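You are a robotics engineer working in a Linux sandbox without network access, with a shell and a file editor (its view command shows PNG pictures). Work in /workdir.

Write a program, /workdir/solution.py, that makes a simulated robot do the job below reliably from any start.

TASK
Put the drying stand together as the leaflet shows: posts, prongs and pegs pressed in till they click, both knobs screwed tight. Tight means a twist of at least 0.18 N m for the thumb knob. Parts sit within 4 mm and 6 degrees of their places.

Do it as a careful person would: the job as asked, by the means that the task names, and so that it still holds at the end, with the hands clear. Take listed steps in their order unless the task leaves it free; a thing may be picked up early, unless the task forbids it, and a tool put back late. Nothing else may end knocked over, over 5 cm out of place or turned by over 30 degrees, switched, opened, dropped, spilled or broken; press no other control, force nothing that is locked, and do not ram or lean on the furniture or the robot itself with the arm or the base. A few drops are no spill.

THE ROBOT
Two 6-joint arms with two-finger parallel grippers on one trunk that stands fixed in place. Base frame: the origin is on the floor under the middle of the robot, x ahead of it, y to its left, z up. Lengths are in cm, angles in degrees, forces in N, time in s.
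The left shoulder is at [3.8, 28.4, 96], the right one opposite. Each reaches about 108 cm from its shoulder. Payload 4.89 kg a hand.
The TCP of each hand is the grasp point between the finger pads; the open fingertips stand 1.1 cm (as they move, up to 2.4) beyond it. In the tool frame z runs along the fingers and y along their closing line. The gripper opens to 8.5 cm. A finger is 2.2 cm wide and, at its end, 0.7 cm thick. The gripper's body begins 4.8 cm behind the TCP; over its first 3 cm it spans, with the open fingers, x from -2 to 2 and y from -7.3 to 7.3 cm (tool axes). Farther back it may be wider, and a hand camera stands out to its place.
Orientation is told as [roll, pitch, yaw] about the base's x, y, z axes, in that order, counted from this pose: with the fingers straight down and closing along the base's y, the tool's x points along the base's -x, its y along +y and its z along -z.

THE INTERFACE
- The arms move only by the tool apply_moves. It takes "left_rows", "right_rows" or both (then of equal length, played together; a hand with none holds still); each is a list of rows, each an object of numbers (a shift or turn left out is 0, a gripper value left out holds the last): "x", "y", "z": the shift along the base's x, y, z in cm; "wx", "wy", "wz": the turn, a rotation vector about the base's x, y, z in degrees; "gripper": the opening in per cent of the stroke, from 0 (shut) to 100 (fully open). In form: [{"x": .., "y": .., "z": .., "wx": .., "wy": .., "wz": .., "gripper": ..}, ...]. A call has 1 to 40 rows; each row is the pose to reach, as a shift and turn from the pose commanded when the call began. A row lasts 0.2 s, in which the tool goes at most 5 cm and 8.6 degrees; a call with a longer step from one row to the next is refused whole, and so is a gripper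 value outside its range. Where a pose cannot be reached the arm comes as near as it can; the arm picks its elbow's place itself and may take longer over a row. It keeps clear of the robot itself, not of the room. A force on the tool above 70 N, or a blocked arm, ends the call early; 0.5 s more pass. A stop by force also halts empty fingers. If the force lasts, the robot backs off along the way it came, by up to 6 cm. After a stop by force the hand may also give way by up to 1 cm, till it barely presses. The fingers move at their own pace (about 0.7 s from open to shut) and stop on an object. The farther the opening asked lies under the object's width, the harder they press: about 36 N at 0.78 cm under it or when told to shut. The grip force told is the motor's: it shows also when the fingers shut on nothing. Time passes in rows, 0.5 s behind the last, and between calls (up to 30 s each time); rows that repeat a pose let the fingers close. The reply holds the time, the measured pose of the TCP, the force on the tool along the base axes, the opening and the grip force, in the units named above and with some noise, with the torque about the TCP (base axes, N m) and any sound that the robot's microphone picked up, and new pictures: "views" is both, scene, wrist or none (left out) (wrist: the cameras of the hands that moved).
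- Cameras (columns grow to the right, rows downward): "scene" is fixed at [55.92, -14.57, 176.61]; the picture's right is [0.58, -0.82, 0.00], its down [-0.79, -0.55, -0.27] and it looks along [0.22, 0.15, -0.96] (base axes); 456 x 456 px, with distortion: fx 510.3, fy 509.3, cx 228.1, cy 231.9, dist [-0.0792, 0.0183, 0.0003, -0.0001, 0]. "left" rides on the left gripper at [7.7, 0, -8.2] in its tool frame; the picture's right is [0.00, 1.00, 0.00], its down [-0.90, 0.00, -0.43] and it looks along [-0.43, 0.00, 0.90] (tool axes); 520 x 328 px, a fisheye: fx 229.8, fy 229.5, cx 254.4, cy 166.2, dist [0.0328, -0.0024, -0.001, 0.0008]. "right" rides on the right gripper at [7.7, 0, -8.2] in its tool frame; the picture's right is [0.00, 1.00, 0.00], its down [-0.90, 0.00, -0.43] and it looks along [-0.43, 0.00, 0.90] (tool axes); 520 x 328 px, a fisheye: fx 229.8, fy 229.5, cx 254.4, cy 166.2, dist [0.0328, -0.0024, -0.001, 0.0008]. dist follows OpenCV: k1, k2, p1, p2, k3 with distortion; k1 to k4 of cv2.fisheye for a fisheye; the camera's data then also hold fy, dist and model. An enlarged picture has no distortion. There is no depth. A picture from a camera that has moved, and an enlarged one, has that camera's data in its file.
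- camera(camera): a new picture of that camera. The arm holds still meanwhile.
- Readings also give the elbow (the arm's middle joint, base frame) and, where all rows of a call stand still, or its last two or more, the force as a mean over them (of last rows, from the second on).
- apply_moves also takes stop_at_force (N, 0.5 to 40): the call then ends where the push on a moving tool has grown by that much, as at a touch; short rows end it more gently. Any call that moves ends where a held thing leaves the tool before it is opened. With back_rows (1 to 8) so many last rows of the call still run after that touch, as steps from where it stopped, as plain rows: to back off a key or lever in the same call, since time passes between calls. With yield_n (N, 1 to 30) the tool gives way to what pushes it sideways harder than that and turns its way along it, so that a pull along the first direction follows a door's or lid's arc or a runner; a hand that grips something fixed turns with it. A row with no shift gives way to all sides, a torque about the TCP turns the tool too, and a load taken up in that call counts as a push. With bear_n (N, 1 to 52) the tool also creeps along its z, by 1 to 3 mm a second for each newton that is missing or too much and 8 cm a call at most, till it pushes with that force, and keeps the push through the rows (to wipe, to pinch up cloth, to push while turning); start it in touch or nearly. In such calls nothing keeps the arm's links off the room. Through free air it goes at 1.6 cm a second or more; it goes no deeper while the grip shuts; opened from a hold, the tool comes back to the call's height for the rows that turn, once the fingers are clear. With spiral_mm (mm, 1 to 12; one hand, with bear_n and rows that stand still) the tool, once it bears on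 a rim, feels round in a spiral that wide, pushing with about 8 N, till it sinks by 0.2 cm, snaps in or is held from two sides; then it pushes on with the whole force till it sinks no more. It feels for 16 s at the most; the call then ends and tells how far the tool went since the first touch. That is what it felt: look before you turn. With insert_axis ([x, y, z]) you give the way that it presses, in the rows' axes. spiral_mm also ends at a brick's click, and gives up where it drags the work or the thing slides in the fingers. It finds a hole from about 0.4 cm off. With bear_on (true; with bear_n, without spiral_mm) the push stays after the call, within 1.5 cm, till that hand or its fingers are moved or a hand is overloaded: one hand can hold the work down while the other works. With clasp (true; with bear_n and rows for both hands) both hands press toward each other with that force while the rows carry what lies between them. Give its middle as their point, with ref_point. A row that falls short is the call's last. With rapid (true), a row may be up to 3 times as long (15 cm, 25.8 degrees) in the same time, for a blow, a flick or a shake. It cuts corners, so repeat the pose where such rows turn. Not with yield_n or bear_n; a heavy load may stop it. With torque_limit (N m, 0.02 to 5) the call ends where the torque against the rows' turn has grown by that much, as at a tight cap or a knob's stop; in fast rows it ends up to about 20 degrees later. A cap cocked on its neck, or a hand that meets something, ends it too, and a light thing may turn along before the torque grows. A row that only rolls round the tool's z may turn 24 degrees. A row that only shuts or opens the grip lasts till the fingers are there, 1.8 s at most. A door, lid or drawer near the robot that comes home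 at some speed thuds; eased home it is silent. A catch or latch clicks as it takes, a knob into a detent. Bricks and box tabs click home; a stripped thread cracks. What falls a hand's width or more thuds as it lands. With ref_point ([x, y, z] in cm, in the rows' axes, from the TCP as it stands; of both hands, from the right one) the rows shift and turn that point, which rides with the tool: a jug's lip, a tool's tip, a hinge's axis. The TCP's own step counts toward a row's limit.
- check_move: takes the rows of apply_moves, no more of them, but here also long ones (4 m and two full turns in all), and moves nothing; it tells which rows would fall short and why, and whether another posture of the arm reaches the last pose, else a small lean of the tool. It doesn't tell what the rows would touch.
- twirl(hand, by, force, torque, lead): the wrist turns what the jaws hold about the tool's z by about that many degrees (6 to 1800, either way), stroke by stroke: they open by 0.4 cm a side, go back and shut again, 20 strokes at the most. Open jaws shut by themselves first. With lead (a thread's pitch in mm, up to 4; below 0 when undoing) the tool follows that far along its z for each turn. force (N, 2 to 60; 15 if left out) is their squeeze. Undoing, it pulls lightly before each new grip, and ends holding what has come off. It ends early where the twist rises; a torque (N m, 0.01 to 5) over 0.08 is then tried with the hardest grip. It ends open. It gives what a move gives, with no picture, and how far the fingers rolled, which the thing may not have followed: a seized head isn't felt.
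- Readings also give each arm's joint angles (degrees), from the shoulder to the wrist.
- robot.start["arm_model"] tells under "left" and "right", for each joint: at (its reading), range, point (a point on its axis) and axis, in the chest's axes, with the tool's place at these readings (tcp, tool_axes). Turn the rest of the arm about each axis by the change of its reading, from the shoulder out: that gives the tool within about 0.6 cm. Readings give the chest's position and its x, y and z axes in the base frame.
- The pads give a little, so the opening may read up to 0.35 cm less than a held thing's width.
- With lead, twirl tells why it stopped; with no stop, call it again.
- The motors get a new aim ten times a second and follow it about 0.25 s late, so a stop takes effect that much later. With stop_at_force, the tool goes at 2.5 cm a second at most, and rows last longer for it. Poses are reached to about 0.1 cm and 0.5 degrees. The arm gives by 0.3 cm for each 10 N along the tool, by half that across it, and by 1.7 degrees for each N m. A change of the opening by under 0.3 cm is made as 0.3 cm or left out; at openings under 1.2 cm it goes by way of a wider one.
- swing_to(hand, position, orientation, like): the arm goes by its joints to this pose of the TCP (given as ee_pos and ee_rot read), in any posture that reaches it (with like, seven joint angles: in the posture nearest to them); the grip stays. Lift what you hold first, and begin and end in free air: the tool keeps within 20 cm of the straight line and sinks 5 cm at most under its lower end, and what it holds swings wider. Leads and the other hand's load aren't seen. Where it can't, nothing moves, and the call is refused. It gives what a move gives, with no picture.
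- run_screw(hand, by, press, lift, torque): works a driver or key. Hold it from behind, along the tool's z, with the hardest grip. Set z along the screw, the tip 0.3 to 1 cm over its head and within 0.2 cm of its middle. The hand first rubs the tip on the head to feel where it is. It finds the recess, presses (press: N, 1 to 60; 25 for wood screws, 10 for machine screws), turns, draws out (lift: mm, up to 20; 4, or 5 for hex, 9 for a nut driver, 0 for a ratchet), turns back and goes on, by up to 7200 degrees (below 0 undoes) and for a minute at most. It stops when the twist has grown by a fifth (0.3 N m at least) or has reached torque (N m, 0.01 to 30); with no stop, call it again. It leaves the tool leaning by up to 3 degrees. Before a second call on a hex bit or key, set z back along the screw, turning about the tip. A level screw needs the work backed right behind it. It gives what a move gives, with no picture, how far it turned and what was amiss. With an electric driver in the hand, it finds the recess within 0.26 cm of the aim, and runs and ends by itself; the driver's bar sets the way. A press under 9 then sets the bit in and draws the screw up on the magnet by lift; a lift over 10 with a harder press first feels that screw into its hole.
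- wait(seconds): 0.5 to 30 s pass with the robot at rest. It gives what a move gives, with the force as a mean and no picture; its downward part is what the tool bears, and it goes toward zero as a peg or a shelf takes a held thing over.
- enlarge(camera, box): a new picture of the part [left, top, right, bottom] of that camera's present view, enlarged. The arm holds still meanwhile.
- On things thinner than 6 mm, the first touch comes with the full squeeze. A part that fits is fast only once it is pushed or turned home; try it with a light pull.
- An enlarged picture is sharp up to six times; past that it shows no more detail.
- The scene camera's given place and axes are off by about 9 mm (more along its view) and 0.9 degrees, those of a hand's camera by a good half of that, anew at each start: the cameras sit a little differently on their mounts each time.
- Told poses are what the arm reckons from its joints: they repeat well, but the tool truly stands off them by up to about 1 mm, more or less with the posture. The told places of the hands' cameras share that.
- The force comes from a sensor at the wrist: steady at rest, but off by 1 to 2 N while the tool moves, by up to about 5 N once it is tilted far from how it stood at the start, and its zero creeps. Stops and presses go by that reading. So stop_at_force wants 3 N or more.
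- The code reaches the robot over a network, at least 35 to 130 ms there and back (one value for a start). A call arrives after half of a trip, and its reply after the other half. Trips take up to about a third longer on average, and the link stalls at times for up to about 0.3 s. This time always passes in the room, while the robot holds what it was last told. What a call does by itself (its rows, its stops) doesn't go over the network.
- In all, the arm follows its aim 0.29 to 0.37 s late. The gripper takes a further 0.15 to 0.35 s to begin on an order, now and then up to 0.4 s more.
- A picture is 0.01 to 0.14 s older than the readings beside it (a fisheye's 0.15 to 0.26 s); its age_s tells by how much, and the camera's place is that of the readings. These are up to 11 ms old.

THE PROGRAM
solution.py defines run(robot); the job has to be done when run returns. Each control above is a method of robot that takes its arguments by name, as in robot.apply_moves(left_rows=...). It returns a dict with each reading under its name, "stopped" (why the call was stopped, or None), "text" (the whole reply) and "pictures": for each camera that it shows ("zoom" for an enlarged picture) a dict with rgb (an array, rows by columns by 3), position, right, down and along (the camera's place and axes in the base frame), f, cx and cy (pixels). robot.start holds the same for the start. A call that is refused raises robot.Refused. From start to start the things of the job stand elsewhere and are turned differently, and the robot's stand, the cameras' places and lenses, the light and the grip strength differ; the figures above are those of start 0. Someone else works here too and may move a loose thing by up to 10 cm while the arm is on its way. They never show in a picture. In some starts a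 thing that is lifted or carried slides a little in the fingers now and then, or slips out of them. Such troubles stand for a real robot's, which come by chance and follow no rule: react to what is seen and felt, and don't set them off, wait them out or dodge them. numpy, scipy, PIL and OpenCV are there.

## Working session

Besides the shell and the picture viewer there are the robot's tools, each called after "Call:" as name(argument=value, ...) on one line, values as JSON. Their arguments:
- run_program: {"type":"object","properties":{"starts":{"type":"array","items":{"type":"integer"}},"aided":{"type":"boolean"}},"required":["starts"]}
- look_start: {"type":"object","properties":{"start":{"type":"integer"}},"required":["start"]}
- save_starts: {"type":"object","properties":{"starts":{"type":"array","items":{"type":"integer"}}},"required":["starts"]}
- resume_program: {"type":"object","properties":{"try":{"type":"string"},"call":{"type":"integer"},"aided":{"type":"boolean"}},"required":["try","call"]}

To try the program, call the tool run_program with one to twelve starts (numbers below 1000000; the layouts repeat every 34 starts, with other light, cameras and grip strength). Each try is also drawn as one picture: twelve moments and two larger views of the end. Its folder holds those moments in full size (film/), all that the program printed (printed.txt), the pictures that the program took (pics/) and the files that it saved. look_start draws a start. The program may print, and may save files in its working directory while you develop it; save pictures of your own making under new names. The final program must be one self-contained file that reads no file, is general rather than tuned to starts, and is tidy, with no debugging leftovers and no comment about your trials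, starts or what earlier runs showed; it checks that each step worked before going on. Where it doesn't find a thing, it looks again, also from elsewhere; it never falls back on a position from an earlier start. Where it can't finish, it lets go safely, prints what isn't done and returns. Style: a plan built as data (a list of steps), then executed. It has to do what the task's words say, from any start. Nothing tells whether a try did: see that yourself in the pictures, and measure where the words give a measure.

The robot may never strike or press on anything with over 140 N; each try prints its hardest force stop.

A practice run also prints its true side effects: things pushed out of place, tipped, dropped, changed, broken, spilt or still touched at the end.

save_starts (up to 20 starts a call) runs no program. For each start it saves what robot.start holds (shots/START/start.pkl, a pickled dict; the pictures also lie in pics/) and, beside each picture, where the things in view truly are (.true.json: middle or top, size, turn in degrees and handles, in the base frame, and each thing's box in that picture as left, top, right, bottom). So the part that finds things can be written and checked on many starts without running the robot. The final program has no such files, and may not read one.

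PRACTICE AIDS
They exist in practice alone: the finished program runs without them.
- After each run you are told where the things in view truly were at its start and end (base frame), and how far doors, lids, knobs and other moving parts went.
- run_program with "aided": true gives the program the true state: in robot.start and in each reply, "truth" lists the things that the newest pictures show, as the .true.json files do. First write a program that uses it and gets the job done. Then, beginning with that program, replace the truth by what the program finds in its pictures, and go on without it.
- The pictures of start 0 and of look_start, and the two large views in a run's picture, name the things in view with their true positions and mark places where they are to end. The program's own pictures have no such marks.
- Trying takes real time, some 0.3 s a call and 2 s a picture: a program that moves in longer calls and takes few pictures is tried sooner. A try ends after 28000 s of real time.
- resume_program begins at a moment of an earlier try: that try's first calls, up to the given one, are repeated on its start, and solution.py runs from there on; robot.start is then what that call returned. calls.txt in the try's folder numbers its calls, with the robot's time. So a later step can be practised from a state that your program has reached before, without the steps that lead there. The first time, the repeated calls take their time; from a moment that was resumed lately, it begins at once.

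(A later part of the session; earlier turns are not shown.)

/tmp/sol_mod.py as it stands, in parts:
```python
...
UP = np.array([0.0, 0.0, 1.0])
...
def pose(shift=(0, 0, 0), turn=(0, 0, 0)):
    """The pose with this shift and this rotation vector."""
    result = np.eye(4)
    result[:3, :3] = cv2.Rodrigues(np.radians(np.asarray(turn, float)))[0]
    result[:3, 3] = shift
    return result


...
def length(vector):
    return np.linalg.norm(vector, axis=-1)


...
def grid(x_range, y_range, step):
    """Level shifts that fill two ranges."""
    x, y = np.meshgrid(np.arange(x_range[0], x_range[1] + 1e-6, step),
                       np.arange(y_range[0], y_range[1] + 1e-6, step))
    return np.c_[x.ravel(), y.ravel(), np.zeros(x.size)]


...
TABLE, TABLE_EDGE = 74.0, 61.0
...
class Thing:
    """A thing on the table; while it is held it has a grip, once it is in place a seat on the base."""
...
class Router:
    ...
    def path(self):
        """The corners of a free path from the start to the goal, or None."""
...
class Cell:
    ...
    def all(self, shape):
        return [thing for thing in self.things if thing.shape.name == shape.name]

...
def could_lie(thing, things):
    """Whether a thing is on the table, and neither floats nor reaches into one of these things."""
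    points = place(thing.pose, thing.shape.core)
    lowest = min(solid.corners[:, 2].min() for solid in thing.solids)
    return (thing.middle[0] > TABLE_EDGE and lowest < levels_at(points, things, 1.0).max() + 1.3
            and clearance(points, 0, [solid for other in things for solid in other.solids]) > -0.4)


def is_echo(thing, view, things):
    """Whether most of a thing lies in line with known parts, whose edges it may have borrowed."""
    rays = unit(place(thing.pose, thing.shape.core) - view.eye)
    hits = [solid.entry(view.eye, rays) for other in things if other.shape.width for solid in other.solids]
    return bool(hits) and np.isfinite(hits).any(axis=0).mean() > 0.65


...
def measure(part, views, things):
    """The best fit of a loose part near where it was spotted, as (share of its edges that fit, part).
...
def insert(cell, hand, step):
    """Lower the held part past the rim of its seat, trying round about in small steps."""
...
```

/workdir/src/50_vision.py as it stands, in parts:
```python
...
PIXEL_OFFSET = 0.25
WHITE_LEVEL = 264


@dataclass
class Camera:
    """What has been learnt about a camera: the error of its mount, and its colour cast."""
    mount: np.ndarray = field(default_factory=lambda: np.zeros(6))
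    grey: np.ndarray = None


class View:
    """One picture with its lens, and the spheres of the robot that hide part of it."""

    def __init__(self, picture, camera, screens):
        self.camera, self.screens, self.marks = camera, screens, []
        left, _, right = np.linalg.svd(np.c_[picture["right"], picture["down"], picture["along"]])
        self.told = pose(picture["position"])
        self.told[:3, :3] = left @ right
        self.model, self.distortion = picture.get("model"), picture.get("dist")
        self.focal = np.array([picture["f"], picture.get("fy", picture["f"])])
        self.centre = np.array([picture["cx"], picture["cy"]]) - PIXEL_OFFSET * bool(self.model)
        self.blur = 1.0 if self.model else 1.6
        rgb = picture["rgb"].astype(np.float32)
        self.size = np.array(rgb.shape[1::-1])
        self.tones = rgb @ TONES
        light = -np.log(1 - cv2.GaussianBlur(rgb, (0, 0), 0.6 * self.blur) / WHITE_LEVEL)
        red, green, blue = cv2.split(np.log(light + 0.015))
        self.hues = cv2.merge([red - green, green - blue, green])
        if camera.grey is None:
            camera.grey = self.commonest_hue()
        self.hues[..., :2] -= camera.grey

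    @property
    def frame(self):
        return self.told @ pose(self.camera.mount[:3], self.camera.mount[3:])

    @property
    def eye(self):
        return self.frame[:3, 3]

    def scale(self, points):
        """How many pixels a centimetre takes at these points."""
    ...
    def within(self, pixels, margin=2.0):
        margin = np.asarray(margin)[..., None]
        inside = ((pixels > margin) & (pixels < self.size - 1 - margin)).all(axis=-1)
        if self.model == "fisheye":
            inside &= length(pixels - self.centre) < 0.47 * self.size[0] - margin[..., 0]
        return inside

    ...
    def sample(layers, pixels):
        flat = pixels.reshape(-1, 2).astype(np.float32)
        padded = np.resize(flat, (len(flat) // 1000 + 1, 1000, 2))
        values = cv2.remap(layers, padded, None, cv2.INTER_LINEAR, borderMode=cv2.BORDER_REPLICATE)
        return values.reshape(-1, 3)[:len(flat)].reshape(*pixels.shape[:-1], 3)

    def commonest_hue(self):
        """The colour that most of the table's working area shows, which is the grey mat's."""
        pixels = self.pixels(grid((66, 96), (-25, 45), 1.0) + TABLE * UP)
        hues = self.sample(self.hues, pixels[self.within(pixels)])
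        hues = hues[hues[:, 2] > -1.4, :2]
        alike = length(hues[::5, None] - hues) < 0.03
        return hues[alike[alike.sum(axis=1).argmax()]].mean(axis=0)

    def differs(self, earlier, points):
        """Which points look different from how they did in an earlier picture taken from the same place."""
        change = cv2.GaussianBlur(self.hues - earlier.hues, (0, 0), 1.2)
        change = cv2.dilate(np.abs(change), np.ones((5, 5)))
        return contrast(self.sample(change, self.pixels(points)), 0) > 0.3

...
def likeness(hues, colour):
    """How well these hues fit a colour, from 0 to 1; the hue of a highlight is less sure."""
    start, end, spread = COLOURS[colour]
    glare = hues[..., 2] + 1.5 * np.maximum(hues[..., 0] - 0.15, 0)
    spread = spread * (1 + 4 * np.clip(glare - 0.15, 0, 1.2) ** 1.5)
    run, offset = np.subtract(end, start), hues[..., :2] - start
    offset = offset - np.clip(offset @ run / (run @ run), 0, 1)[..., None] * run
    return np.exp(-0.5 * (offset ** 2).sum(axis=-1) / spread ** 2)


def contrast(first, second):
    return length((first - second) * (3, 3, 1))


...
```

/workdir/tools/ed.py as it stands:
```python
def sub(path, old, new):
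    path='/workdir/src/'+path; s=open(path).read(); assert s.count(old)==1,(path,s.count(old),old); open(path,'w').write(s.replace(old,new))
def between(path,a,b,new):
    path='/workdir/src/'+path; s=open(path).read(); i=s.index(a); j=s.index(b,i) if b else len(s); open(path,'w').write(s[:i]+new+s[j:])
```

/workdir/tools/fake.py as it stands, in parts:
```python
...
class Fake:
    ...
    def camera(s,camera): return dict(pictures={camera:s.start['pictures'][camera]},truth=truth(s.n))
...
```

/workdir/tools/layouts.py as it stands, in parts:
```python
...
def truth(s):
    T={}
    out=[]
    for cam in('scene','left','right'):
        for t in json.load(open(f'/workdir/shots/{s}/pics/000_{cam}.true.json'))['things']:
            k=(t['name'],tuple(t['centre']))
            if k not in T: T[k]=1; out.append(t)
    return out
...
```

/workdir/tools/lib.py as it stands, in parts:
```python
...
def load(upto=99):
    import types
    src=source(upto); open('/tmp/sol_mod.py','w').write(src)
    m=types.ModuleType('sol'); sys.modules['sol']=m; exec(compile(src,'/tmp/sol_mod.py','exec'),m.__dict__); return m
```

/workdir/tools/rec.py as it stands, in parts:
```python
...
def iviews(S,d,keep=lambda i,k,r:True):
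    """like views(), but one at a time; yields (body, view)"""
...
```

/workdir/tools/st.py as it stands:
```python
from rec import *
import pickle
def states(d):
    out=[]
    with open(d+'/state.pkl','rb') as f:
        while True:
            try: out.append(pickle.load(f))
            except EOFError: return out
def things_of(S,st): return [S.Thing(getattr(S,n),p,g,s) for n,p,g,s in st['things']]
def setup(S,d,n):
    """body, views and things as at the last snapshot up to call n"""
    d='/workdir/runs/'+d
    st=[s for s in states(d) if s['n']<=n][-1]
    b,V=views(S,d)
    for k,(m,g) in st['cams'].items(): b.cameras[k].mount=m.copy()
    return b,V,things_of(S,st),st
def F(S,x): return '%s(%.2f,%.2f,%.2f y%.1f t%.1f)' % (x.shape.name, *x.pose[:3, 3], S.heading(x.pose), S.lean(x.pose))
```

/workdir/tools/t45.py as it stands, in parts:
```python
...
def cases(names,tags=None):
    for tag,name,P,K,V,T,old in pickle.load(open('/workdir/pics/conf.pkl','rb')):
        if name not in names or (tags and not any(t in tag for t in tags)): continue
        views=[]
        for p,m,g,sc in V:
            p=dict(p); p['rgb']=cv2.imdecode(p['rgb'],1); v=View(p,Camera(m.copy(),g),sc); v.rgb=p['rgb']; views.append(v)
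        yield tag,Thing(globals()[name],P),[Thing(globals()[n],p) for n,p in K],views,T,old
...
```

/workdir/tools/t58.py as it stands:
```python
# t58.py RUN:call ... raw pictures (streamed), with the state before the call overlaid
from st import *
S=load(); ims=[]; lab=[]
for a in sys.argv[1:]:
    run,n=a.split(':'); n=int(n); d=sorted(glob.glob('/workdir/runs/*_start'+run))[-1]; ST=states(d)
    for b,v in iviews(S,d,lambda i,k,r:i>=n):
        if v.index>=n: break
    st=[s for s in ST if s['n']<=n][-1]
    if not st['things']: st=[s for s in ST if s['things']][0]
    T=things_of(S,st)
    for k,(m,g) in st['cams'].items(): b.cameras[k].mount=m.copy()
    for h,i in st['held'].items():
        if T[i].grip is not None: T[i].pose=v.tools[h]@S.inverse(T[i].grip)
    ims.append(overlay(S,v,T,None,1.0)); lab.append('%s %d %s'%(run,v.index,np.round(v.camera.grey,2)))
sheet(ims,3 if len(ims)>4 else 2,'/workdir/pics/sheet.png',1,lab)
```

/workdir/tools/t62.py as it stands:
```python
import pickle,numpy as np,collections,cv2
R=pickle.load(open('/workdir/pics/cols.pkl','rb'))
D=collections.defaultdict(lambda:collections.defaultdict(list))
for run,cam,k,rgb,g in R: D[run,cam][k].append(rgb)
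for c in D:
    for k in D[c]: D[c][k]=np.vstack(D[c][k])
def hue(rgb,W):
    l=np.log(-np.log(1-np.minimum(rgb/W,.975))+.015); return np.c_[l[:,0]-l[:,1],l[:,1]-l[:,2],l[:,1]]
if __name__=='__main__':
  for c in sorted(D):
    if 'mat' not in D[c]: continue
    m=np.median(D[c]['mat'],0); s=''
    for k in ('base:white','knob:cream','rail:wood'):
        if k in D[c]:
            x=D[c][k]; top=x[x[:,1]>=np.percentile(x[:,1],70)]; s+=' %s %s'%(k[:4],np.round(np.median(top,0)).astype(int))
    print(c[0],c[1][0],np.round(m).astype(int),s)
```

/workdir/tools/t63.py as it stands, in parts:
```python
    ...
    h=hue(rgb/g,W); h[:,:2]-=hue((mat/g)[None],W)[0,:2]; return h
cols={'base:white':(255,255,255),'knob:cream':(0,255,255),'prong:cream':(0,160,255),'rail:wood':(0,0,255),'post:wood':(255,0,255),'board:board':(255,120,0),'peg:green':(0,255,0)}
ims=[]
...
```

View /workdir/pics/sheet.png

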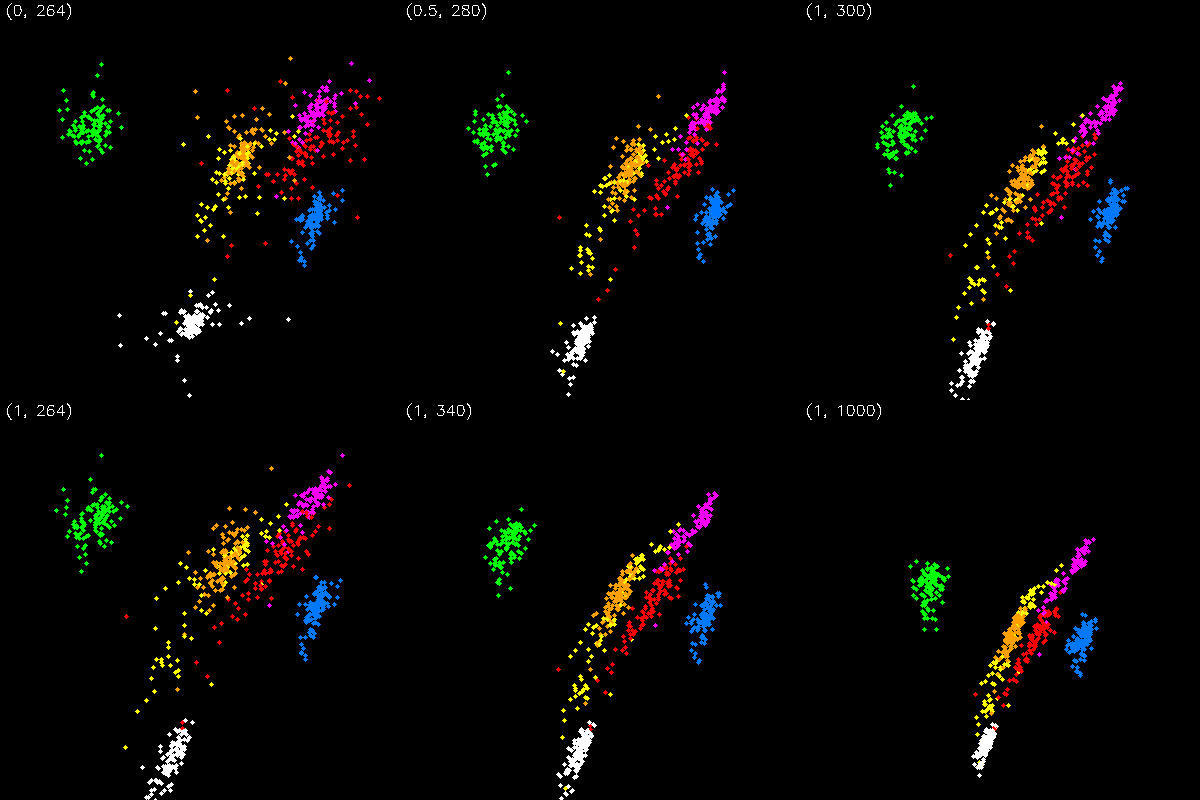

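```bash
cd /workdir/tools; cat > t64.py <<'E'
from t62 import *
from scipy.optimize import minimize
C0={"white": ((-0.06, -0.02), (0.015, 0.015), 0.028),"cream": ((0.0, 0.17), (0.09, 0.35), 0.04),"wood": ((0.15, 0.23), (0.29, 0.44), 0.035),"board": ((0.2, 0.14), (0.3, 0.26), 0.028),"green": ((-0.18, 0.25), (-0.29, 0.41), 0.055)}
typ=np.array([1.06,1,.925])
def hue2(rgb,W):
    l=np.log(-np.log(1-np.minimum(rgb/W,255/264))+.015); return np.c_[l[:,0]-l[:,1],l[:,1]-l[:,2],l[:,1]]
def H(rgb,mat,a,W):
    g=(mat/mat[1]/typ)**a
    h=hue2(rgb/g,W); h[:,:2]-=hue2((mat/g)[None],W)[0,:2]; return h
def lik(h,glare,c,C=C0):
    s,e,sp=C[c]; sp=sp*(1+4*np.clip(glare-.15,0,1.2)**1.5)
    run,o=np.subtract(e,s),h[:,:2]-s; o=o-np.clip(o@run/(run@run),0,1)[:,None]*run
    return np.exp(-.5*(o**2).sum(1)/sp**2)
K=['base:white','knob:cream','prong:cream','rail:wood','post:wood','board:board','peg:green']
def ev(name,a,W,gl):
    own=collections.defaultdict(dict); conf=collections.defaultdict(list)
    for c in D:
        if 'mat' not in D[c]: continue
        m=np.median(D[c]['mat'],0)
        for k in K+['mat']:
            if k in D[c] and len(D[c][k])>30:
                x=D[c][k]; h=H(x,m,a,W); g=gl(x,h)
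                for col in C0:
                    v=lik(h,g,col).mean()
                    if k.endswith(':'+col): own[k][c]=v
                    else: conf[k[:4],col].append(v)
    print(name,' '.join('%s %.2f/%.2f/%.2f'%(k[:4],np.mean(list(own[k].values())),np.percentile(list(own[k].values()),10),min(own[k].values())) for k in K))
    print('      159r',' '.join('%.2f'%own[k].get(('159','right'),0) for k in K),'conf',' '.join('%s>%s %.2f'%(*k,np.mean(v)) for k,v in conf.items() if np.mean(v)>.06))
old=lambda x,h:h[:,2]+1.5*np.maximum(h[:,0]-.15,0)
def top(off): return lambda x,h:np.log(-np.log(1-x.max(1)/264)+.015)-off
if __name__=='__main__':
    ev('old',0,264,old)
    for off in (.15,.3): ev('max%.2f'%off,0,264,top(off))
    for a in (.5,.8,1):
        for off in (.15,.3): ev('a%.1f max%.2f'%(a,off),a,264,top(off))
    ev('a.6 old',.6,264,old)
E
python t64.py
```

```text
old base 0.84/0.69/0.13 knob 0.76/0.62/0.35 pron 0.77/0.67/0.30 rail 0.78/0.55/0.34 post 0.84/0.75/0.69 boar 0.69/0.57/0.49 peg: 0.79/0.61/0.48
      159r 0.13 0.35 0.30 0.34 0.69 0.62 0.78 conf base>cream 0.16 base>green 0.09 pron>wood 0.21 rail>cream 0.23 rail>board 0.24 rail>green 0.07 boar>wood 0.10 mat>white 0.91 knob>white 0.11 knob>wood 0.31 knob>board 0.07 knob>green 0.21
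max0.15 base 0.82/0.67/0.34 knob 0.76/0.60/0.50 pron 0.79/0.66/0.46 rail 0.79/0.59/0.35 post 0.84/0.76/0.68 boar 0.69/0.57/0.49 peg: 0.78/0.61/0.46
      159r 0.34 0.50 0.46 0.54 0.74 0.62 0.78 conf base>cream 0.13 base>green 0.07 pron>wood 0.22 rail>cream 0.24 rail>board 0.26 rail>green 0.07 boar>wood 0.10 mat>white 0.91 knob>white 0.10 knob>wood 0.29 knob>board 0.07 knob>green 0.20
max0.30 base 0.78/0.56/0.21 knob 0.72/0.54/0.41 pron 0.75/0.59/0.36 rail 0.72/0.44/0.27 post 0.83/0.75/0.68 boar 0.69/0.57/0.49 peg: 0.78/0.60/0.45
      159r 0.21 0.41 0.36 0.41 0.71 0.62 0.77 conf base>cream 0.08 pron>wood 0.16 rail>cream 0.16 rail>board 0.17 boar>wood 0.10 mat>white 0.91 knob>white 0.07 knob>wood 0.22 knob>green 0.14
a0.5 max0.15 base 0.83/0.70/0.50 knob 0.77/0.60/0.50 pron 0.79/0.69/0.43 rail 0.79/0.62/0.32 post 0.85/0.77/0.73 boar 0.69/0.58/0.54 peg: 0.79/0.61/0.47
      159r 0.91 0.65 0.78 0.78 0.82 0.70 0.79 conf base>cream 0.16 base>green 0.08 pron>wood 0.22 rail>cream 0.24 rail>board 0.25 rail>green 0.08 boar>wood 0.10 mat>white 0.90 knob>white 0.10 knob>wood 0.29 knob>green 0.20
a0.5 max0.30 base 0.79/0.62/0.41 knob 0.73/0.56/0.45 pron 0.76/0.64/0.30 rail 0.73/0.53/0.24 post 0.84/0.77/0.67 boar 0.69/0.58/0.54 peg: 0.78/0.60/0.47
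      159r 0.87 0.59 0.72 0.71 0.82 0.70 0.78 conf base>cream 0.10 pron>wood 0.16 rail>cream 0.15 rail>board 0.16 boar>wood 0.10 mat>white 0.90 knob>white 0.07 knob>wood 0.22 knob>green 0.14
a0.8 max0.15 base 0.80/0.61/0.42 knob 0.74/0.58/0.48 pron 0.78/0.66/0.36 rail 0.76/0.50/0.29 post 0.84/0.76/0.66 boar 0.69/0.56/0.51 peg: 0.79/0.61/0.46
      159r 0.89 0.61 0.85 0.65 0.79 0.71 0.77 conf base>cream 0.16 base>green 0.07 pron>wood 0.23 rail>cream 0.23 rail>board 0.24 rail>green 0.08 boar>wood 0.10 mat>white 0.89 knob>white 0.09 knob>wood 0.29 knob>green 0.20
a0.8 max0.30 base 0.75/0.53/0.32 knob 0.71/0.53/0.44 pron 0.74/0.60/0.23 rail 0.69/0.38/0.24 post 0.83/0.74/0.59 boar 0.68/0.56/0.51 peg: 0.78/0.61/0.46
      159r 0.86 0.56 0.83 0.56 0.78 0.71 0.76 conf base>cream 0.11 pron>wood 0.17 rail>cream 0.16 rail>board 0.15 boar>wood 0.10 mat>white 0.89 knob>white 0.07 knob>wood 0.22 knob>green 0.14
a1.0 max0.15 base 0.77/0.53/0.33 knob 0.72/0.56/0.46 pron 0.76/0.58/0.26 rail 0.73/0.43/0.22 post 0.83/0.74/0.62 boar 0.68/0.57/0.48 peg: 0.79/0.61/0.45
      159r 0.84 0.56 0.86 0.55 0.75 0.70 0.75 conf base>cream 0.16 base>green 0.07 pron>wood 0.24 rail>cream 0.23 rail>board 0.23 rail>green 0.09 boar>wood 0.10 mat>white 0.89 knob>white 0.09 knob>wood 0.28 knob>green 0.20
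a1.0 max0.30 base 0.71/0.42/0.24 knob 0.68/0.50/0.39 pron 0.72/0.51/0.16 rail 0.66/0.30/0.13 post 0.82/0.71/0.55 boar 0.68/0.57/0.48 peg: 0.78/0.61/0.45
      159r 0.78 0.52 0.85 0.45 0.73 0.70 0.75 conf base>cream 0.10 pron>wood 0.18 rail>cream 0.16 rail>board 0.14 rail>green 0.06 boar>wood 0.10 mat>white 0.88 knob>white 0.07 knob>wood 0.22 knob>green 0.15
a.6 old base 0.84/0.73/0.60 knob 0.77/0.60/0.51 pron 0.79/0.68/0.48 rail 0.78/0.62/0.30 post 0.85/0.77/0.74 boar 0.69/0.58/0.53 peg: 0.79/0.62/0.46
      159r 0.83 0.51 0.70 0.44 0.81 0.71 0.78 conf base>cream 0.19 base>green 0.09 pron>wood 0.21 rail>cream 0.21 rail>board 0.23 rail>green 0.07 boar>wood 0.10 mat>white 0.90 knob>white 0.10 knob>wood 0.30 knob>green 0.21
```

```bash
cd /workdir; rm -rf src_ctx9; cp -r src src_ctx9; cat > /tmp/e1.py <<'E'
import sys; sys.path.insert(0,'/workdir/tools'); from ed import *
f='/workdir/src/50_vision.py'
sub(f,'''WHITE_LEVEL = 264

''','''WHITE_LEVEL = 264
USUAL_GREY = np.array([1.06, 1.0, 0.925], np.float32)


def brightness(levels):
    """The logarithm of the light that gives these pixel values."""
    return np.log(0.015 - np.log(1 - np.minimum(levels, 255) / WHITE_LEVEL))


def hues_of(rgb, cast=1.0):
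    """Four layers: the two hues, the brightness, and that of the channel which is nearest to glare."""
    red, green, blue = np.moveaxis(brightness(rgb / cast), -1, 0)
    return np.stack([red - green, green - blue, green, brightness(rgb.max(axis=-1))], axis=-1)

''')
sub(f,'''"""What has been learnt about a camera: the error of its mount, and its colour cast."""''','''"""What has been learnt about a camera: the error of its mount, and how the grey mat looks to it."""''')
between(f,'''        light = -np.log(1 - cv2.Gauss''','''    @property
    def frame''','''        rgb = cv2.GaussianBlur(rgb, (0, 0), 0.6 * self.blur)
        if camera.grey is None:
            camera.grey = self.commonest_colour(rgb)
        cast = np.sqrt(camera.grey / camera.grey[1] / USUAL_GREY)
        self.hues = hues_of(rgb, cast)
        self.hues[..., :2] -= hues_of(camera.grey, cast)[:2]

''')
sub(f,'''        return values.reshape(-1, 3)[:len(flat)].reshape(*pixels.shape[:-1], 3)''','''        return values.reshape(-1, layers.shape[2])[:len(flat)].reshape(*pixels.shape[:-1], layers.shape[2])''')
between(f,'''    def commonest_hue(self):''','''    def differs(''','''    def commonest_colour(self, rgb):
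        """The colour that most of the table's working area shows, which is the grey mat's."""
        pixels = self.pixels(grid((66, 96), (-25, 45), 1.0) + TABLE * UP)
        colours = self.sample(rgb, pixels[self.within(pixels)])
        colours = colours[brightness(colours[:, 1]) > -1.4]
        hues = hues_of(colours)[:, :2]
        alike = length(hues[::5, None] - hues) < 0.03
        return np.median(colours[alike[alike.sum(axis=1).argmax()]], axis=0)

''')
sub(f,'''    glare = hues[..., 2] + 1.5 * np.maximum(hues[..., 0] - 0.15, 0)
    spread = spread * (1 + 4 * np.clip(glare - 0.15, 0, 1.2) ** 1.5)''','''    spread = spread * (1 + 4 * np.clip(hues[..., 3] - 0.3, 0, 1.2) ** 1.5)''')
sub(f,"return length((first - second) * (3, 3, 1))","return length((first - second)[..., :3] * (3, 3, 1))")
E
python /tmp/e1.py; cat tools/ed.py tools/lib.py tools/build.sh; grep -n "hues\|grey" src/[0-9]*.py | grep -v 50_vision; cat tools/t47.py | head -40
```

```text
def sub(path, old, new):
    path='/workdir/src/'+path; s=open(path).read(); assert s.count(old)==1,(path,s.count(old),old); open(path,'w').write(s.replace(old,new))
def between(path,a,b,new):
    path='/workdir/src/'+path; s=open(path).read(); i=s.index(a); j=s.index(b,i) if b else len(s); open(path,'w').write(s[:i]+new+s[j:])
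import glob,sys,os
sys.path.insert(0,'/workdir/tools')
def source(upto=99):
    return ''.join(open(f).read() for f in sorted(glob.glob('/workdir/src/[0-9]*.py')) if int(os.path.basename(f)[:2])<=upto)
def load(upto=99):
    import types
    src=source(upto); open('/tmp/sol_mod.py','w').write(src)
    m=types.ModuleType('sol'); sys.modules['sol']=m; exec(compile(src,'/tmp/sol_mod.py','exec'),m.__dict__); return m
#!/bin/bash
# build.sh [dev|drop]
cd /workdir; cat src/[0-9]*.py > solution.py; [ -n "$1" ] && cat src/dev_rec.py >> solution.py; [ "$1" = drop ] && cat src/dev_drop.py >> solution.py; python -c "import ast;ast.parse(open('/workdir/solution.py').read())"; python -m pyflakes solution.py 2>/dev/null | head; wc -l solution.py
# planner on the real drop cases
from st import *
import time
S=load(); globals().update({k:v for k,v in vars(S).items() if not k.startswith('__')})
def plan_cases(tags=None):
    for tag,name,P,K in pickle.load(open('/workdir/pics/cases.pkl','rb')):
        if tags and not any(t in tag for t in tags): continue
        K=[Thing(globals()[n],p,None,s) for n,p,s in K]; part=Thing(globals()[name],P); base=K[[k.shape for k in K].index(BASE)]
        step=[s for s in make_plan() if s.shape is part.shape and not any(k.seat is not None and k.shape is s.shape and length(k.seat[:2,3]-s.spot)<1 for k in K)][0]
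        yield tag,part,K,step.goal(base),ROOM+[s for k in K for s in k.solids]
if __name__=='__main__':
  for tag,part,K,goal,solids in plan_cases(sys.argv[1:]):
    t=time.time(); d=plan_transfer(part,goal,solids) if not(part.shape is KNOB and lean(part.pose)>6) else None
    r=d or plan_relay(part,goal,solids)
    print(tag,part.shape.name,part.middle.round(0),'y%d t%d'%(heading(part.pose),lean(part.pose)),'direct' if d else 'relay' if r else '**NONE**','%.1f'%r.cost if r else '','%.0fs'%(time.time()-t),flush=True)Traceback (most recent call last):
  File "/tmp/e1.py", line 3, in <module>
    sub(f,'''WHITE_LEVEL = 264
    ~~~^^^^^^^^^^^^^^^^^^^^^^^
    
    
    ...<13 lines>...
    
    
    ''')
    ^^^^
  File "/workdir/tools/ed.py", line 2, in sub
    path='/workdir/src/'+path; s=open(path).read(); assert s.count(old)==1,(path,s.count(old),old); open(path,'w').write(s.replace(old,new))
                                 ~~~~^^^^^^
FileNotFoundError: [Errno 2] No such file or directory: '/workdir/src//workdir/src/50_vision.py'
```

```bash
cd /workdir; sed -i "s#f='/workdir/src/50_vision.py'#f='50_vision.py'#" /tmp/e1.py; python /tmp/e1.py; cd tools; cat >> lib.py <<'E'
def load_dir(d):
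    import types
    src=''.join(open(f).read() for f in sorted(glob.glob('/workdir/'+d+'/[0-9]*.py'))); p='/tmp/sol_%s.py'%d; open(p,'w').write(src)
    m=types.ModuleType('sol'); sys.modules['sol']=m; exec(compile(src,p,'exec'),m.__dict__); return m
E
cat > t65.py <<'E'
# replay the close looks of the first survey: shares of true and false sightings
from st import *
import re
from multiprocessing import Pool
def one(a):
    src,d=a; S=load_dir(src); ST=[s for s in states(d) if s['things']]
    if not ST: return []
    st=ST[0]; T=things_of(S,st); out=[]; cases=[]; order=[]
    for l in open(d+'/log.txt'):
        m=re.match(r'(\d+) t\d+  measure (\w+)\(([-\d.]+),([-\d.]+),([-\d.]+) y([-\d.]+) t([-\d.]+)\)',l)
        if m and int(m[1])<st['n']: cases.append((int(m[1]),m[2],*map(float,m.groups()[2:])))
    want={n for c in cases for n in range(c[0]-5,c[0]+1)}; V=[]; truth={}
    for b,v in iviews(S,d,lambda i,k,r:i in want or k.get('camera')=='scene' and i<10):
        if v.index>=st['n']: break
        for o in v.truth or []: truth.setdefault(o['name']+str(np.round(o['centre'],-0).tolist()),o)
        for k,(m,g) in st['cams'].items(): b.cameras[k].mount=m.copy()
        if v.cam=='scene': continue
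        V=[w for w in V if w.index>v.index-6]+[v]
        for n,name,x,y,z,yaw,t in [c for c in cases if c[0]==v.index]:
            shape={'rail':S.RAIL,'knob':S.KNOB,'holder':S.HOLDER,'prong':S.PRONG,'peg':S.PEG,'post':S.POST}[name]
            part=S.Thing(shape,S.pose((x,y,z),(0,0,yaw))@S.pose(turn=(t,0,0)))
            rank=['base','board','leaflet','post','prong','peg','rail','holder','knob'].index
            known=[k for k in T if k.grip is None and rank(k.shape.name)<=rank(name) and S.length(k.middle-part.middle)>5 or k.shape in(S.BASE,S.BOARD)]
            share,fit=S.measure(part,V[-3:],known)
            ok=any(o['name'].endswith(name) and S.length(fit.middle-o['centre'])<.7 for o in truth.values())
            valid=S.could_lie(fit,known) and not all(S.is_echo(fit,w,known) for w in V[-3:])
            out.append((d[-3:],n,name,ok,round(float(share),2)*bool(valid)))
    return out
if __name__=='__main__':
    D=sorted(glob.glob('/workdir/runs/'+sys.argv[2]))
    with Pool(2) as p: R=sum(p.map(one,[(sys.argv[1],d) for d in D],1),[])
    pickle.dump(R,open('/tmp/t65_%s.pkl'%sys.argv[1],'wb'))
    for name in sorted({r[2] for r in R}):
        t=sorted((r[4],r[0]) for r in R if r[2]==name and r[3]); f=sorted((r[4],r[0]) for r in R if r[2]==name and not r[3])
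        print(name,len(t),'mean %.2f'%np.mean([x[0] for x in t] or [0]),'low',' '.join('%.2f@%s'%x for x in t[:7]),'| false',len(f),' '.join('%.2f@%s'%x for x in f[-6:]))
E
export OMP_NUM_THREADS=1 OPENBLAS_NUM_THREADS=1; time python t65.py src_ctx9 '025_*';  time python t65.py src '025_*'
```

```text
holder 12 mean 0.65 low 0.59@155 0.61@159 0.62@147 0.63@146 0.63@148 0.63@152 0.63@158 | false 0 
knob 29 mean 0.61 low 0.25@159 0.30@159 0.31@159 0.40@148 0.41@159 0.45@148 0.45@159 | false 10 0.25@159 0.25@159 0.26@159 0.30@159 0.31@159 0.38@159
prong 0 mean 0.00 low  | false 2 0.61@159 0.69@159
rail 15 mean 0.62 low 0.42@148 0.45@148 0.53@148 0.54@159 0.54@159 0.55@152 0.62@155 | false 0 
holder 12 mean 0.64 low 0.59@147 0.60@152 0.60@155 0.61@159 0.62@146 0.63@148 0.63@153 | false 0 
knob 30 mean 0.66 low 0.39@148 0.44@148 0.50@148 0.55@147 0.57@148 0.58@153 0.59@159 | false 9 0.21@159 0.23@159 0.29@159 0.37@159 0.39@159 0.41@159
prong 0 mean 0.00 low  | false 2 0.60@159 0.67@159
rail 15 mean 0.62 low 0.41@148 0.45@148 0.53@148 0.55@152 0.62@155 0.62@159 0.62@159 | false 0 
real	1m1.313s
user	1m32.135s
sys	0m0.346s

real	1m5.278s
user	1m37.326s
sys	0m0.296s
```

```bash
cd /workdir; grep -n "measure\|found" runs/025_start148/log.txt | cut -c1-150 | head -30; cd tools; sed -i "s/np.round(v.camera.grey,2)/np.round(v.camera.grey)/" t58.py; python t58.py 148:33 148:35 148:37 148:57 148:59 148:61 2>&1 | tail -3
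```

```text
3:22 t47 found base(81.80,29.55,74.00 y-98.1 t0.0) T[81.9, 29.6, 76.1] z74.0 y-98 t0 q 0.72 1
6:26 t67 found board(82.36,-6.63,74.00 y-90.1 t0.0) T[82.5, -6.5, 75.3] z74.0 y-90 t0 q 1.16 7
8:32 t90  measure rail(66.93,-9.94,74.86 y88.3 t0.1) -> [0.52 rail(67.11,-10.27,74.00 y88.4 t0.0)]
9:38 t106  measure rail(66.72,-9.91,74.25 y85.9 t0.0) -> [0.45 rail(67.11,-10.26,74.00 y88.4 t0.0)]
11:51 t150  measure rail(67.93,-12.40,74.23 y88.4 t0.0) -> [0.42 rail(67.12,-10.16,74.00 y88.4 t0.0)]
12:51 t150 found rail(67.11,-10.27,74.00 y88.4 t0.0) T[67.2, -10.1, 74.6] z74.0 y88 t0 q 0.52 1
13:57 t163  measure holder(81.22,3.47,74.96 y0.0 t0.0) -> [0.65 holder(81.14,3.46,74.80 y7.3 t0.0)]
14:57 t163 found holder(81.14,3.46,74.80 y7.3 t0.0) T[81.3, 3.5, 79.2] z74.8 y-180 t0 q 0.65 1
15:63 t175  measure knob(71.95,-20.14,74.84 y0.0 t0.0) -> [0.43 knob(72.00,-19.87,74.00 y-0.2 t0.0)]
16:69 t188  measure knob(83.77,-22.18,74.84 y0.0 t0.0) -> [0.54 knob(83.61,-21.60,74.80 y-7.3 t0.0)]
17:69 t188 found knob(83.61,-21.60,74.80 y-7.3 t0.0) T[83.7, -21.5, 75.8] z74.8 y-75 t0 q 0.54 1
18:75 t202  measure knob(71.95,-20.14,74.84 y0.0 t0.0) -> [0.43 knob(71.99,-19.87,74.00 y8.6 t0.0)]
19:81 t226  measure knob(72.71,-19.75,76.24 y-103.2 t90.0) -> [0.58 knob(72.03,-19.86,74.00 y7.8 t0.0)]
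20:81 t226 found knob(72.03,-19.86,74.00 y7.8 t0.0) T[72.1, -19.7, 75.0] z74.0 y-7 t0 q 0.58 1
```

View /workdir/pics/sheet.png

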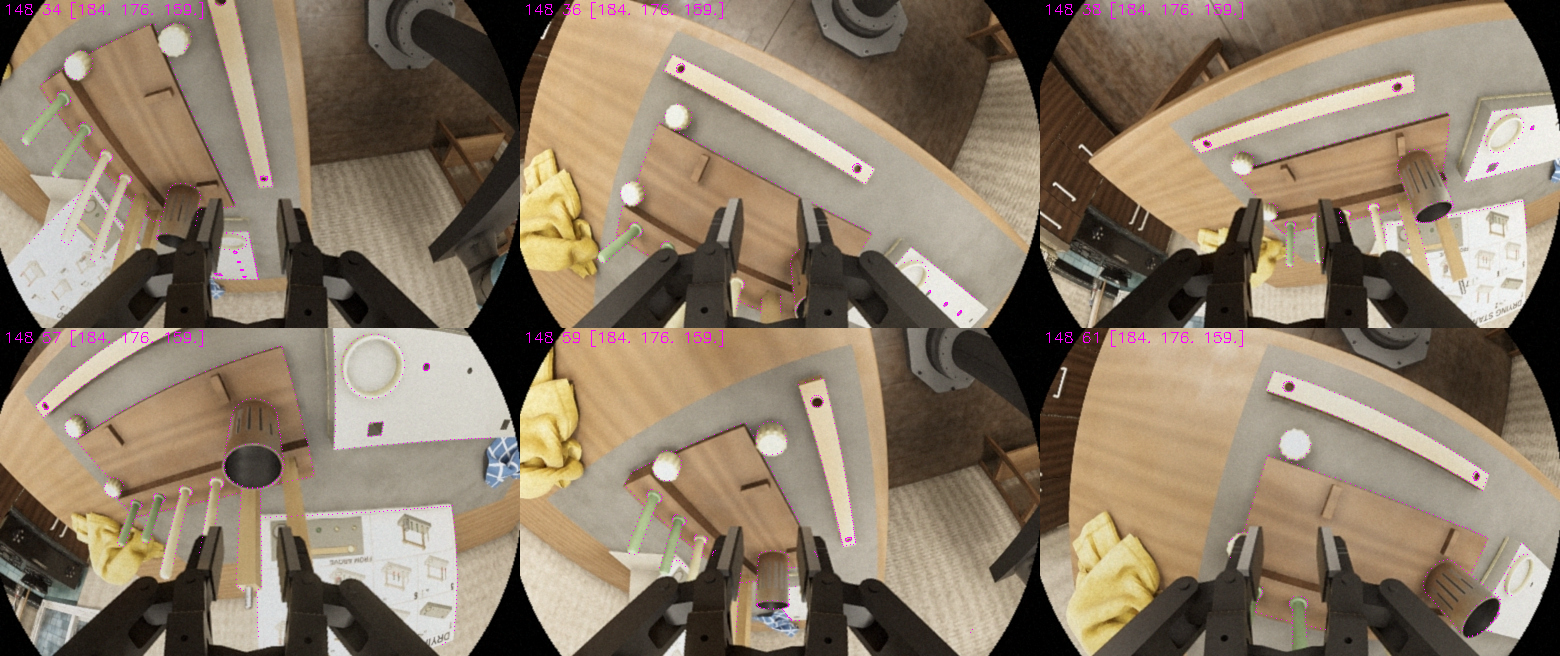

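```bash
cd /workdir/tools; cat > t66.py <<'E'
from st import *
import collections
S=load(); out={}
for d in sorted(glob.glob('/workdir/runs/02[45]_start*')):
    P=collections.defaultdict(list)
    for b,v in iviews(S,d,lambda i,k,r:i<90):
        if v.index>=90: break
        if not v.model: continue
        r=cv2.GaussianBlur(v.rgb.astype(np.float32),(0,0),1.0)
        P[v.cam].append(np.percentile(r.reshape(-1,3),99.95,axis=0))
    for c in P: out[d[-3:],c]=np.array(P[c])
    print(d[-3:],' '.join('%s %s %s'%(c[0],np.round(P[c][0]).astype(int),np.round(np.max(P[c],0)).astype(int)) for c in sorted(P)))
pickle.dump(out,open('/workdir/pics/tops.pkl','wb'))
E
python t66.py
```

```text
103 l [241 240 235] [255 255 255] r [255 251 244] [255 255 255] s [218 204 186] [218 204 186]
112 l [255 255 255] [255 255 255] r [250 245 243] [255 255 254] s [245 237 227] [245 238 227]
113 l [255 255 255] [255 255 255] r [244 249 249] [255 255 255] s [245 236 222] [245 236 223]
115 l [254 247 234] [255 255 254] r [255 254 247] [255 255 254] s [235 233 231] [235 233 231]
116 l [237 234 219] [255 255 253] r [255 255 255] [255 255 255] s [233 245 248] [233 245 248]
118 l [238 237 244] [255 255 255] r [244 242 241] [255 255 255] s [215 216 215] [215 216 216]
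120 l [255 255 255] [255 255 255] r [232 228 222] [253 252 244] s [235 233 230] [235 233 230]
121 l [251 246 238] [255 255 255] r [232 235 233] [255 255 255] s [218 214 204] [219 215 205]
122 l [243 235 237] [255 255 255] r [242 253 252] [255 255 255] s [226 214 199] [226 214 199]
123 l [253 235 223] [255 255 245] r [244 246 242] [255 255 255] s [246 244 228] [246 244 228]
124 l [232 222 206] [243 233 217] r [210 201 188] [255 255 255] s [255 255 254] [255 255 254]
125 l [235 231 221] [252 248 237] r [255 255 255] [255 255 255] s [242 224 207] [243 225 209]
139 l [223 216 205] [255 255 247] r [255 255 253] [255 255 253] s [210 199 177] [210 199 177]
141 l [247 241 235] [255 255 255] r [237 233 227] [255 255 255] s [252 236 219] [252 236 219]
144 l [255 255 247] [255 255 255] r [255 255 255] [255 255 255] s [239 226 214] [239 226 214]
145 l [254 250 246] [255 255 255] r [255 255 255] [255 255 255] s [250 253 255] [250 253 255]
146 l [253 255 255] [255 255 255] r [244 246 245] [255 255 255] s [223 215 202] [223 215 202]
147 l [255 255 255] [255 255 255] r [243 239 242] [255 255 255] s [247 241 237] [247 241 237]
148 l [255 254 244] [255 254 244] r [253 251 249] [255 254 249] s [240 224 210] [242 227 213]
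152 l [238 235 229] [255 255 255] r [255 255 255] [255 255 255] s [231 223 209] [231 223 209]
153 l [254 247 243] [255 255 255] r [232 226 223] [255 255 255] s [221 218 212] [221 218 212]
155 l [255 255 255] [255 255 255] r [252 252 250] [255 255 255] s [204 199 195] [204 199 195]
158 l [233 229 228] [248 244 243] r [253 247 240] [255 255 255] s [201 192 182] [201 192 182]
159 l [255 255 248] [255 255 248] r [252 219 203] [255 249 223] s [211 200 193] [213 202 195]
```

```bash
cd /workdir; rm -rf src_a src_b; cp -r src src_a; cp -r src src_b; python - <<'E'
s=open('/workdir/src_a/50_vision.py').read()
s=s.replace("        self.hues[..., :2] -= hues_of(camera.grey, cast)[:2]\n","        self.hues[..., :2] -= hues_of(camera.grey, cast)[:2]\n        if self.model == 'fisheye': m=rgb.max(axis=2); self.hues[..., 3] = brightness(m*255/np.clip(np.percentile(m[::2,::2],99.9),225,255))\n")
open('/workdir/src_a/50_vision.py','w').write(s)
s=open('/workdir/src_b/50_vision.py').read()
s=s.replace("        if camera.grey is None:\n","        if self.model == 'fisheye': rgb = rgb*np.float32(255/np.clip(np.percentile(rgb.max(axis=2)[::2,::2],99.9),225,255))\n        if camera.grey is None:\n")
open('/workdir/src_b/50_vision.py','w').write(s)
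E
cd tools; export OMP_NUM_THREADS=1 OPENBLAS_NUM_THREADS=1; for s in src src_a src_b; do echo $s; python t65.py $s '02[45]_*'; done
```

```text
src
holder 18 mean 0.65 low 0.56@115 0.59@147 0.60@152 0.60@155 0.61@159 0.62@146 0.63@148 | false 15 0.24@112 0.25@112 0.29@112 0.42@112 0.46@112 0.61@112
knob 48 mean 0.67 low 0.39@148 0.44@148 0.50@148 0.53@116 0.55@120 0.55@147 0.57@148 | false 9 0.21@159 0.23@159 0.29@159 0.37@159 0.39@159 0.41@159
prong 0 mean 0.00 low  | false 2 0.60@159 0.67@159
rail 23 mean 0.65 low 0.41@148 0.45@148 0.53@148 0.55@152 0.62@155 0.62@159 0.62@159 | false 1 0.40@112
src_a
holder 18 mean 0.65 low 0.56@115 0.60@147 0.60@152 0.60@155 0.61@159 0.62@146 0.63@148 | false 15 0.26@112 0.26@112 0.29@112 0.42@112 0.47@112 0.61@112
knob 48 mean 0.68 low 0.54@120 0.55@116 0.55@147 0.55@148 0.58@120 0.58@148 0.58@153 | false 9 0.20@159 0.21@159 0.23@159 0.30@159 0.37@159 0.38@159
prong 0 mean 0.00 low  | false 2 0.61@159 0.67@159
rail 23 mean 0.67 low 0.54@148 0.55@152 0.62@148 0.62@159 0.62@159 0.63@148 0.63@155 | false 1 0.40@112
src_b
holder 18 mean 0.65 low 0.56@115 0.59@155 0.60@152 0.61@159 0.62@147 0.62@148 0.63@146 | false 15 0.26@112 0.26@112 0.27@112 0.40@112 0.47@112 0.62@112
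knob 48 mean 0.69 low 0.54@120 0.55@116 0.56@153 0.57@147 0.58@120 0.59@159 0.61@145 | false 9 0.21@159 0.21@159 0.23@159 0.30@159 0.38@159 0.46@159
prong 0 mean 0.00 low  | false 2 0.60@159 0.67@159
rail 23 mean 0.68 low 0.56@152 0.62@159 0.62@159 0.63@155 0.65@148 0.65@153 0.66@120 | false 1 0.40@112
```

```bash
cd /workdir; cat > /tmp/e2.py <<'E'
import sys; sys.path.insert(0,'/workdir/tools'); from ed import *
f='50_vision.py'
between(f,'def hues_of(','@dataclass\nclass Camera','''def hues_of(rgb, cast=1.0, brightest=255):
    """Four layers: the two hues, the brightness, and how near any channel comes to glare."""
    red, green, blue = np.moveaxis(brightness(rgb / cast), -1, 0)
    glare = brightness(rgb.max(axis=-1) * 255 / brightest)
    return np.stack([red - green, green - blue, green, glare], axis=-1)


''')
sub(f,'''        self.hues = hues_of(rgb, cast)
''','''        brightest = max(225, np.percentile(rgb[::2, ::2], 99.96)) if self.model == "fisheye" else 255
        self.hues = hues_of(rgb, cast, float(brightest))
''')
E
python /tmp/e2.py; rm -rf src_a src_b; grep "measure holder\|found holder" runs/024_start112/log.txt | cut -c1-150 | head -8; sed -n 1,62p src/50_vision.py; grep -n "reach\|load\|lined\|TROUBLE\|!!\|==\|grip\|found rail" runs/025_start139/log.txt | sed -n 14,50p | cut -c1-220
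```

```text
38 t114  measure holder(83.03,-5.01,74.89 y0.3 t0.1) -> [0.23 holder(83.59,-3.34,74.84 y16.9 t6.4)]
44 t125  measure holder(86.41,-16.52,74.82 y0.0 t0.1) -> [0.35 holder(87.65,-14.62,75.63 y0.8 t23.0)]
50 t137  measure holder(89.80,-5.37,74.85 y-0.1 t0.2) -> [0.17 holder(91.52,-3.78,76.60 y12.3 t0.0)]
56 t179  measure holder(90.97,-17.34,80.13 y87.9 t90.0) -> [0.20 holder(91.19,-15.53,79.30 y83.1 t90.0)]
56 t179  measure holder(94.42,-17.33,77.56 y0.1 t0.1) -> [0.21 holder(97.10,-16.14,76.60 y16.1 t0.0)]
62 t192  measure holder(90.12,-5.22,77.47 y-90.9 t90.0) -> [0.35 holder(82.59,-7.69,77.43 y97.6 t65.1)]
68 t204  measure holder(67.43,-42.03,77.54 y90.0 t90.0) -> [0.22 holder(67.53,-39.24,76.70 y90.2 t90.0)]
77 t250  measure holder(86.41,-16.51,74.83 y-0.0 t0.1) -> [0.21 holder(86.09,-13.57,74.00 y0.0 t0.0)]

# ---------------------------------------------------------------------------- seeing

# A colour is a stretch in the plane (log R/G, log G/B), counted from the grey of the mat.
COLOURS = {"white": ((-0.06, -0.02), (0.015, 0.015), 0.028),
           "rim": ((-0.11, -0.11), (0.08, 0.08), 0.04),
           "steel": ((-0.04, -0.04), (0.27, 0.33), 0.07),
           "cream": ((0.0, 0.17), (0.09, 0.35), 0.04),
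           "wood": ((0.15, 0.23), (0.29, 0.44), 0.035),
           "board": ((0.2, 0.14), (0.3, 0.26), 0.028),
           "green": ((-0.18, 0.25), (-0.29, 0.41), 0.055)}
TONES = np.array([[0.3, 2, 0], [0.5, -2, 2], [0.2, 0, -2]], np.float32)
PIXEL_OFFSET = 0.25
WHITE_LEVEL = 264
USUAL_GREY = np.array([1.06, 1.0, 0.925], np.float32)


def brightness(levels):
    """The logarithm of the light that gives these pixel values."""
    return np.log(0.015 - np.log(1 - np.minimum(levels, 255) / WHITE_LEVEL))


def hues_of(rgb, cast=1.0, brightest=255):
    """Four layers: the two hues, the brightness, and how near any channel comes to glare."""
    red, green, blue = np.moveaxis(brightness(rgb / cast), -1, 0)
    glare = brightness(rgb.max(axis=-1) * 255 / brightest)
    return np.stack([red - green, green - blue, green, glare], axis=-1)


@dataclass
class Camera:
    """What has been learnt about a camera: the error of its mount, and how the grey mat looks to it."""
    mount: np.ndarray = field(default_factory=lambda: np.zeros(6))
    grey: np.ndarray = None


class View:
    """One picture with its lens, and the spheres of the robot that hide part of it."""

    def __init__(self, picture, camera, screens):
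        self.camera, self.screens, self.marks = camera, screens, []
        left, _, right = np.linalg.svd(np.c_[picture["right"], picture["down"], picture["along"]])
        self.told = pose(picture["position"])
        self.told[:3, :3] = left @ right
        self.model, self.distortion = picture.get("model"), picture.get("dist")
        self.focal = np.array([picture["f"], picture.get("fy", picture["f"])])
        self.centre = np.array([picture["cx"], picture["cy"]]) - PIXEL_OFFSET * bool(self.model)
        self.blur = 1.0 if self.model else 1.6
        rgb = picture["rgb"].astype(np.float32)
        self.size = np.array(rgb.shape[1::-1])
        self.tones = rgb @ TONES
        rgb = cv2.GaussianBlur(rgb, (0, 0), 0.6 * self.blur)
        if camera.grey is None:
            camera.grey = self.commonest_colour(rgb)
        cast = np.sqrt(camera.grey / camera.grey[1] / USUAL_GREY)
        brightest = max(225, np.percentile(rgb[::2, ::2], 99.96)) if self.model == "fisheye" else 255
        self.hues = hues_of(rgb, cast, float(brightest))
        self.hues[..., :2] -= hues_of(camera.grey, cast)[:2]

    @property
    def frame(self):
        return self.told @ pose(self.camera.mount[:3], self.camera.mount[3:])
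36:92 t202   lined q [0.80 0.90] base(81.23,27.69,74.00 y-90.7 t0.0) sweep 0.00 turn [-0.18 0.16 0.04]
41:99 t217 !! snap None
44:103 t223 == rail
46:109 t235   reach left rail(76.11,-6.69,75.80 y89.9 t0.0) T[76.2, -6.5, 76.4] z75.8 y-90 t0 q [0.68 0.81] sweep 0.00
47:110 t237   grip 31.60 2.21
48:112 t240   load a [0.25 0.78 0.79] dfoot [0.03 -0.06 1.16] rot [-0.00 0.31 0.09] rail(76.05,-6.71,77.81 y89.6 t0.4) T[76.1, -6.6, 78.4] z77.8 y-90 t0 gap 2.21
49:115 t248   load a [0.72 0.72 0.72] dfoot [-0.11 0.08 -0.02] rot [0.01 -0.16 0.04] rail(85.79,27.54,95.36 y-90.7 t0.1) T[85.8, 27.6, 95.9] z95.1 y89 t1 gap 2.21
50:118 t252 !! None stopped in row 3 (left hand): the held thing left the tool; the commanded pose is now the measured one
51:122 t258   lined q [0.63 0.63] base(81.24,27.58,74.00 y-91.0 t0.0) sweep 0.00 turn [-0.36 0.10 0.27]
52:125 t266 TROUBLE the part has slipped out of the fingers
53:125 t266 == rail
57:142 t297 found rail(97.59,24.16,74.00 y80.8 t0.0) T[97.7, 24.3, 74.6] z74.0 y81 t180 q 0.71 1
59:142 t297 TROUBLE no way to take the rail to its place
60:142 t297 == rail
64:157 t326 found rail(97.60,24.15,74.00 y80.8 t0.0) T[97.7, 24.3, 74.6] z74.0 y81 t180 q 0.71 1
66:157 t326 TROUBLE no way to take the rail to its place
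67:157 t326 == rail
71:172 t355 found rail(97.60,24.13,74.00 y80.9 t0.0) T[97.7, 24.3, 74.6] z74.0 y81 t180 q 0.66 1
73:172 t355 TROUBLE no way to take the rail to its place
74:172 t355 == rail
78:187 t384 found rail(97.60,24.19,74.00 y80.8 t0.0) T[97.7, 24.3, 74.6] z74.0 y81 t180 q 0.73 1
80:187 t384 TROUBLE no way to take the rail to its place
81:187 t384 == rail
85:202 t412 found rail(97.58,24.15,74.00 y80.8 t0.0) T[97.7, 24.3, 74.6] z74.0 y81 t180 q 0.72 1
87:202 t412 TROUBLE no way to take the rail to its place
88:202 t412 == rail
92:217 t441 found rail(97.62,24.17,74.00 y80.8 t0.0) T[97.7, 24.3, 74.6] z74.0 y81 t180 q 0.67 1
94:217 t441 TROUBLE no way to take the rail to its place
95:217 t441 == rail
99:232 t470 found rail(97.60,24.16,74.00 y80.8 t0.0) T[97.7, 24.3, 74.6] z74.0 y81 t180 q 0.71 1
101:232 t470 TROUBLE no way to take the rail to its place
```

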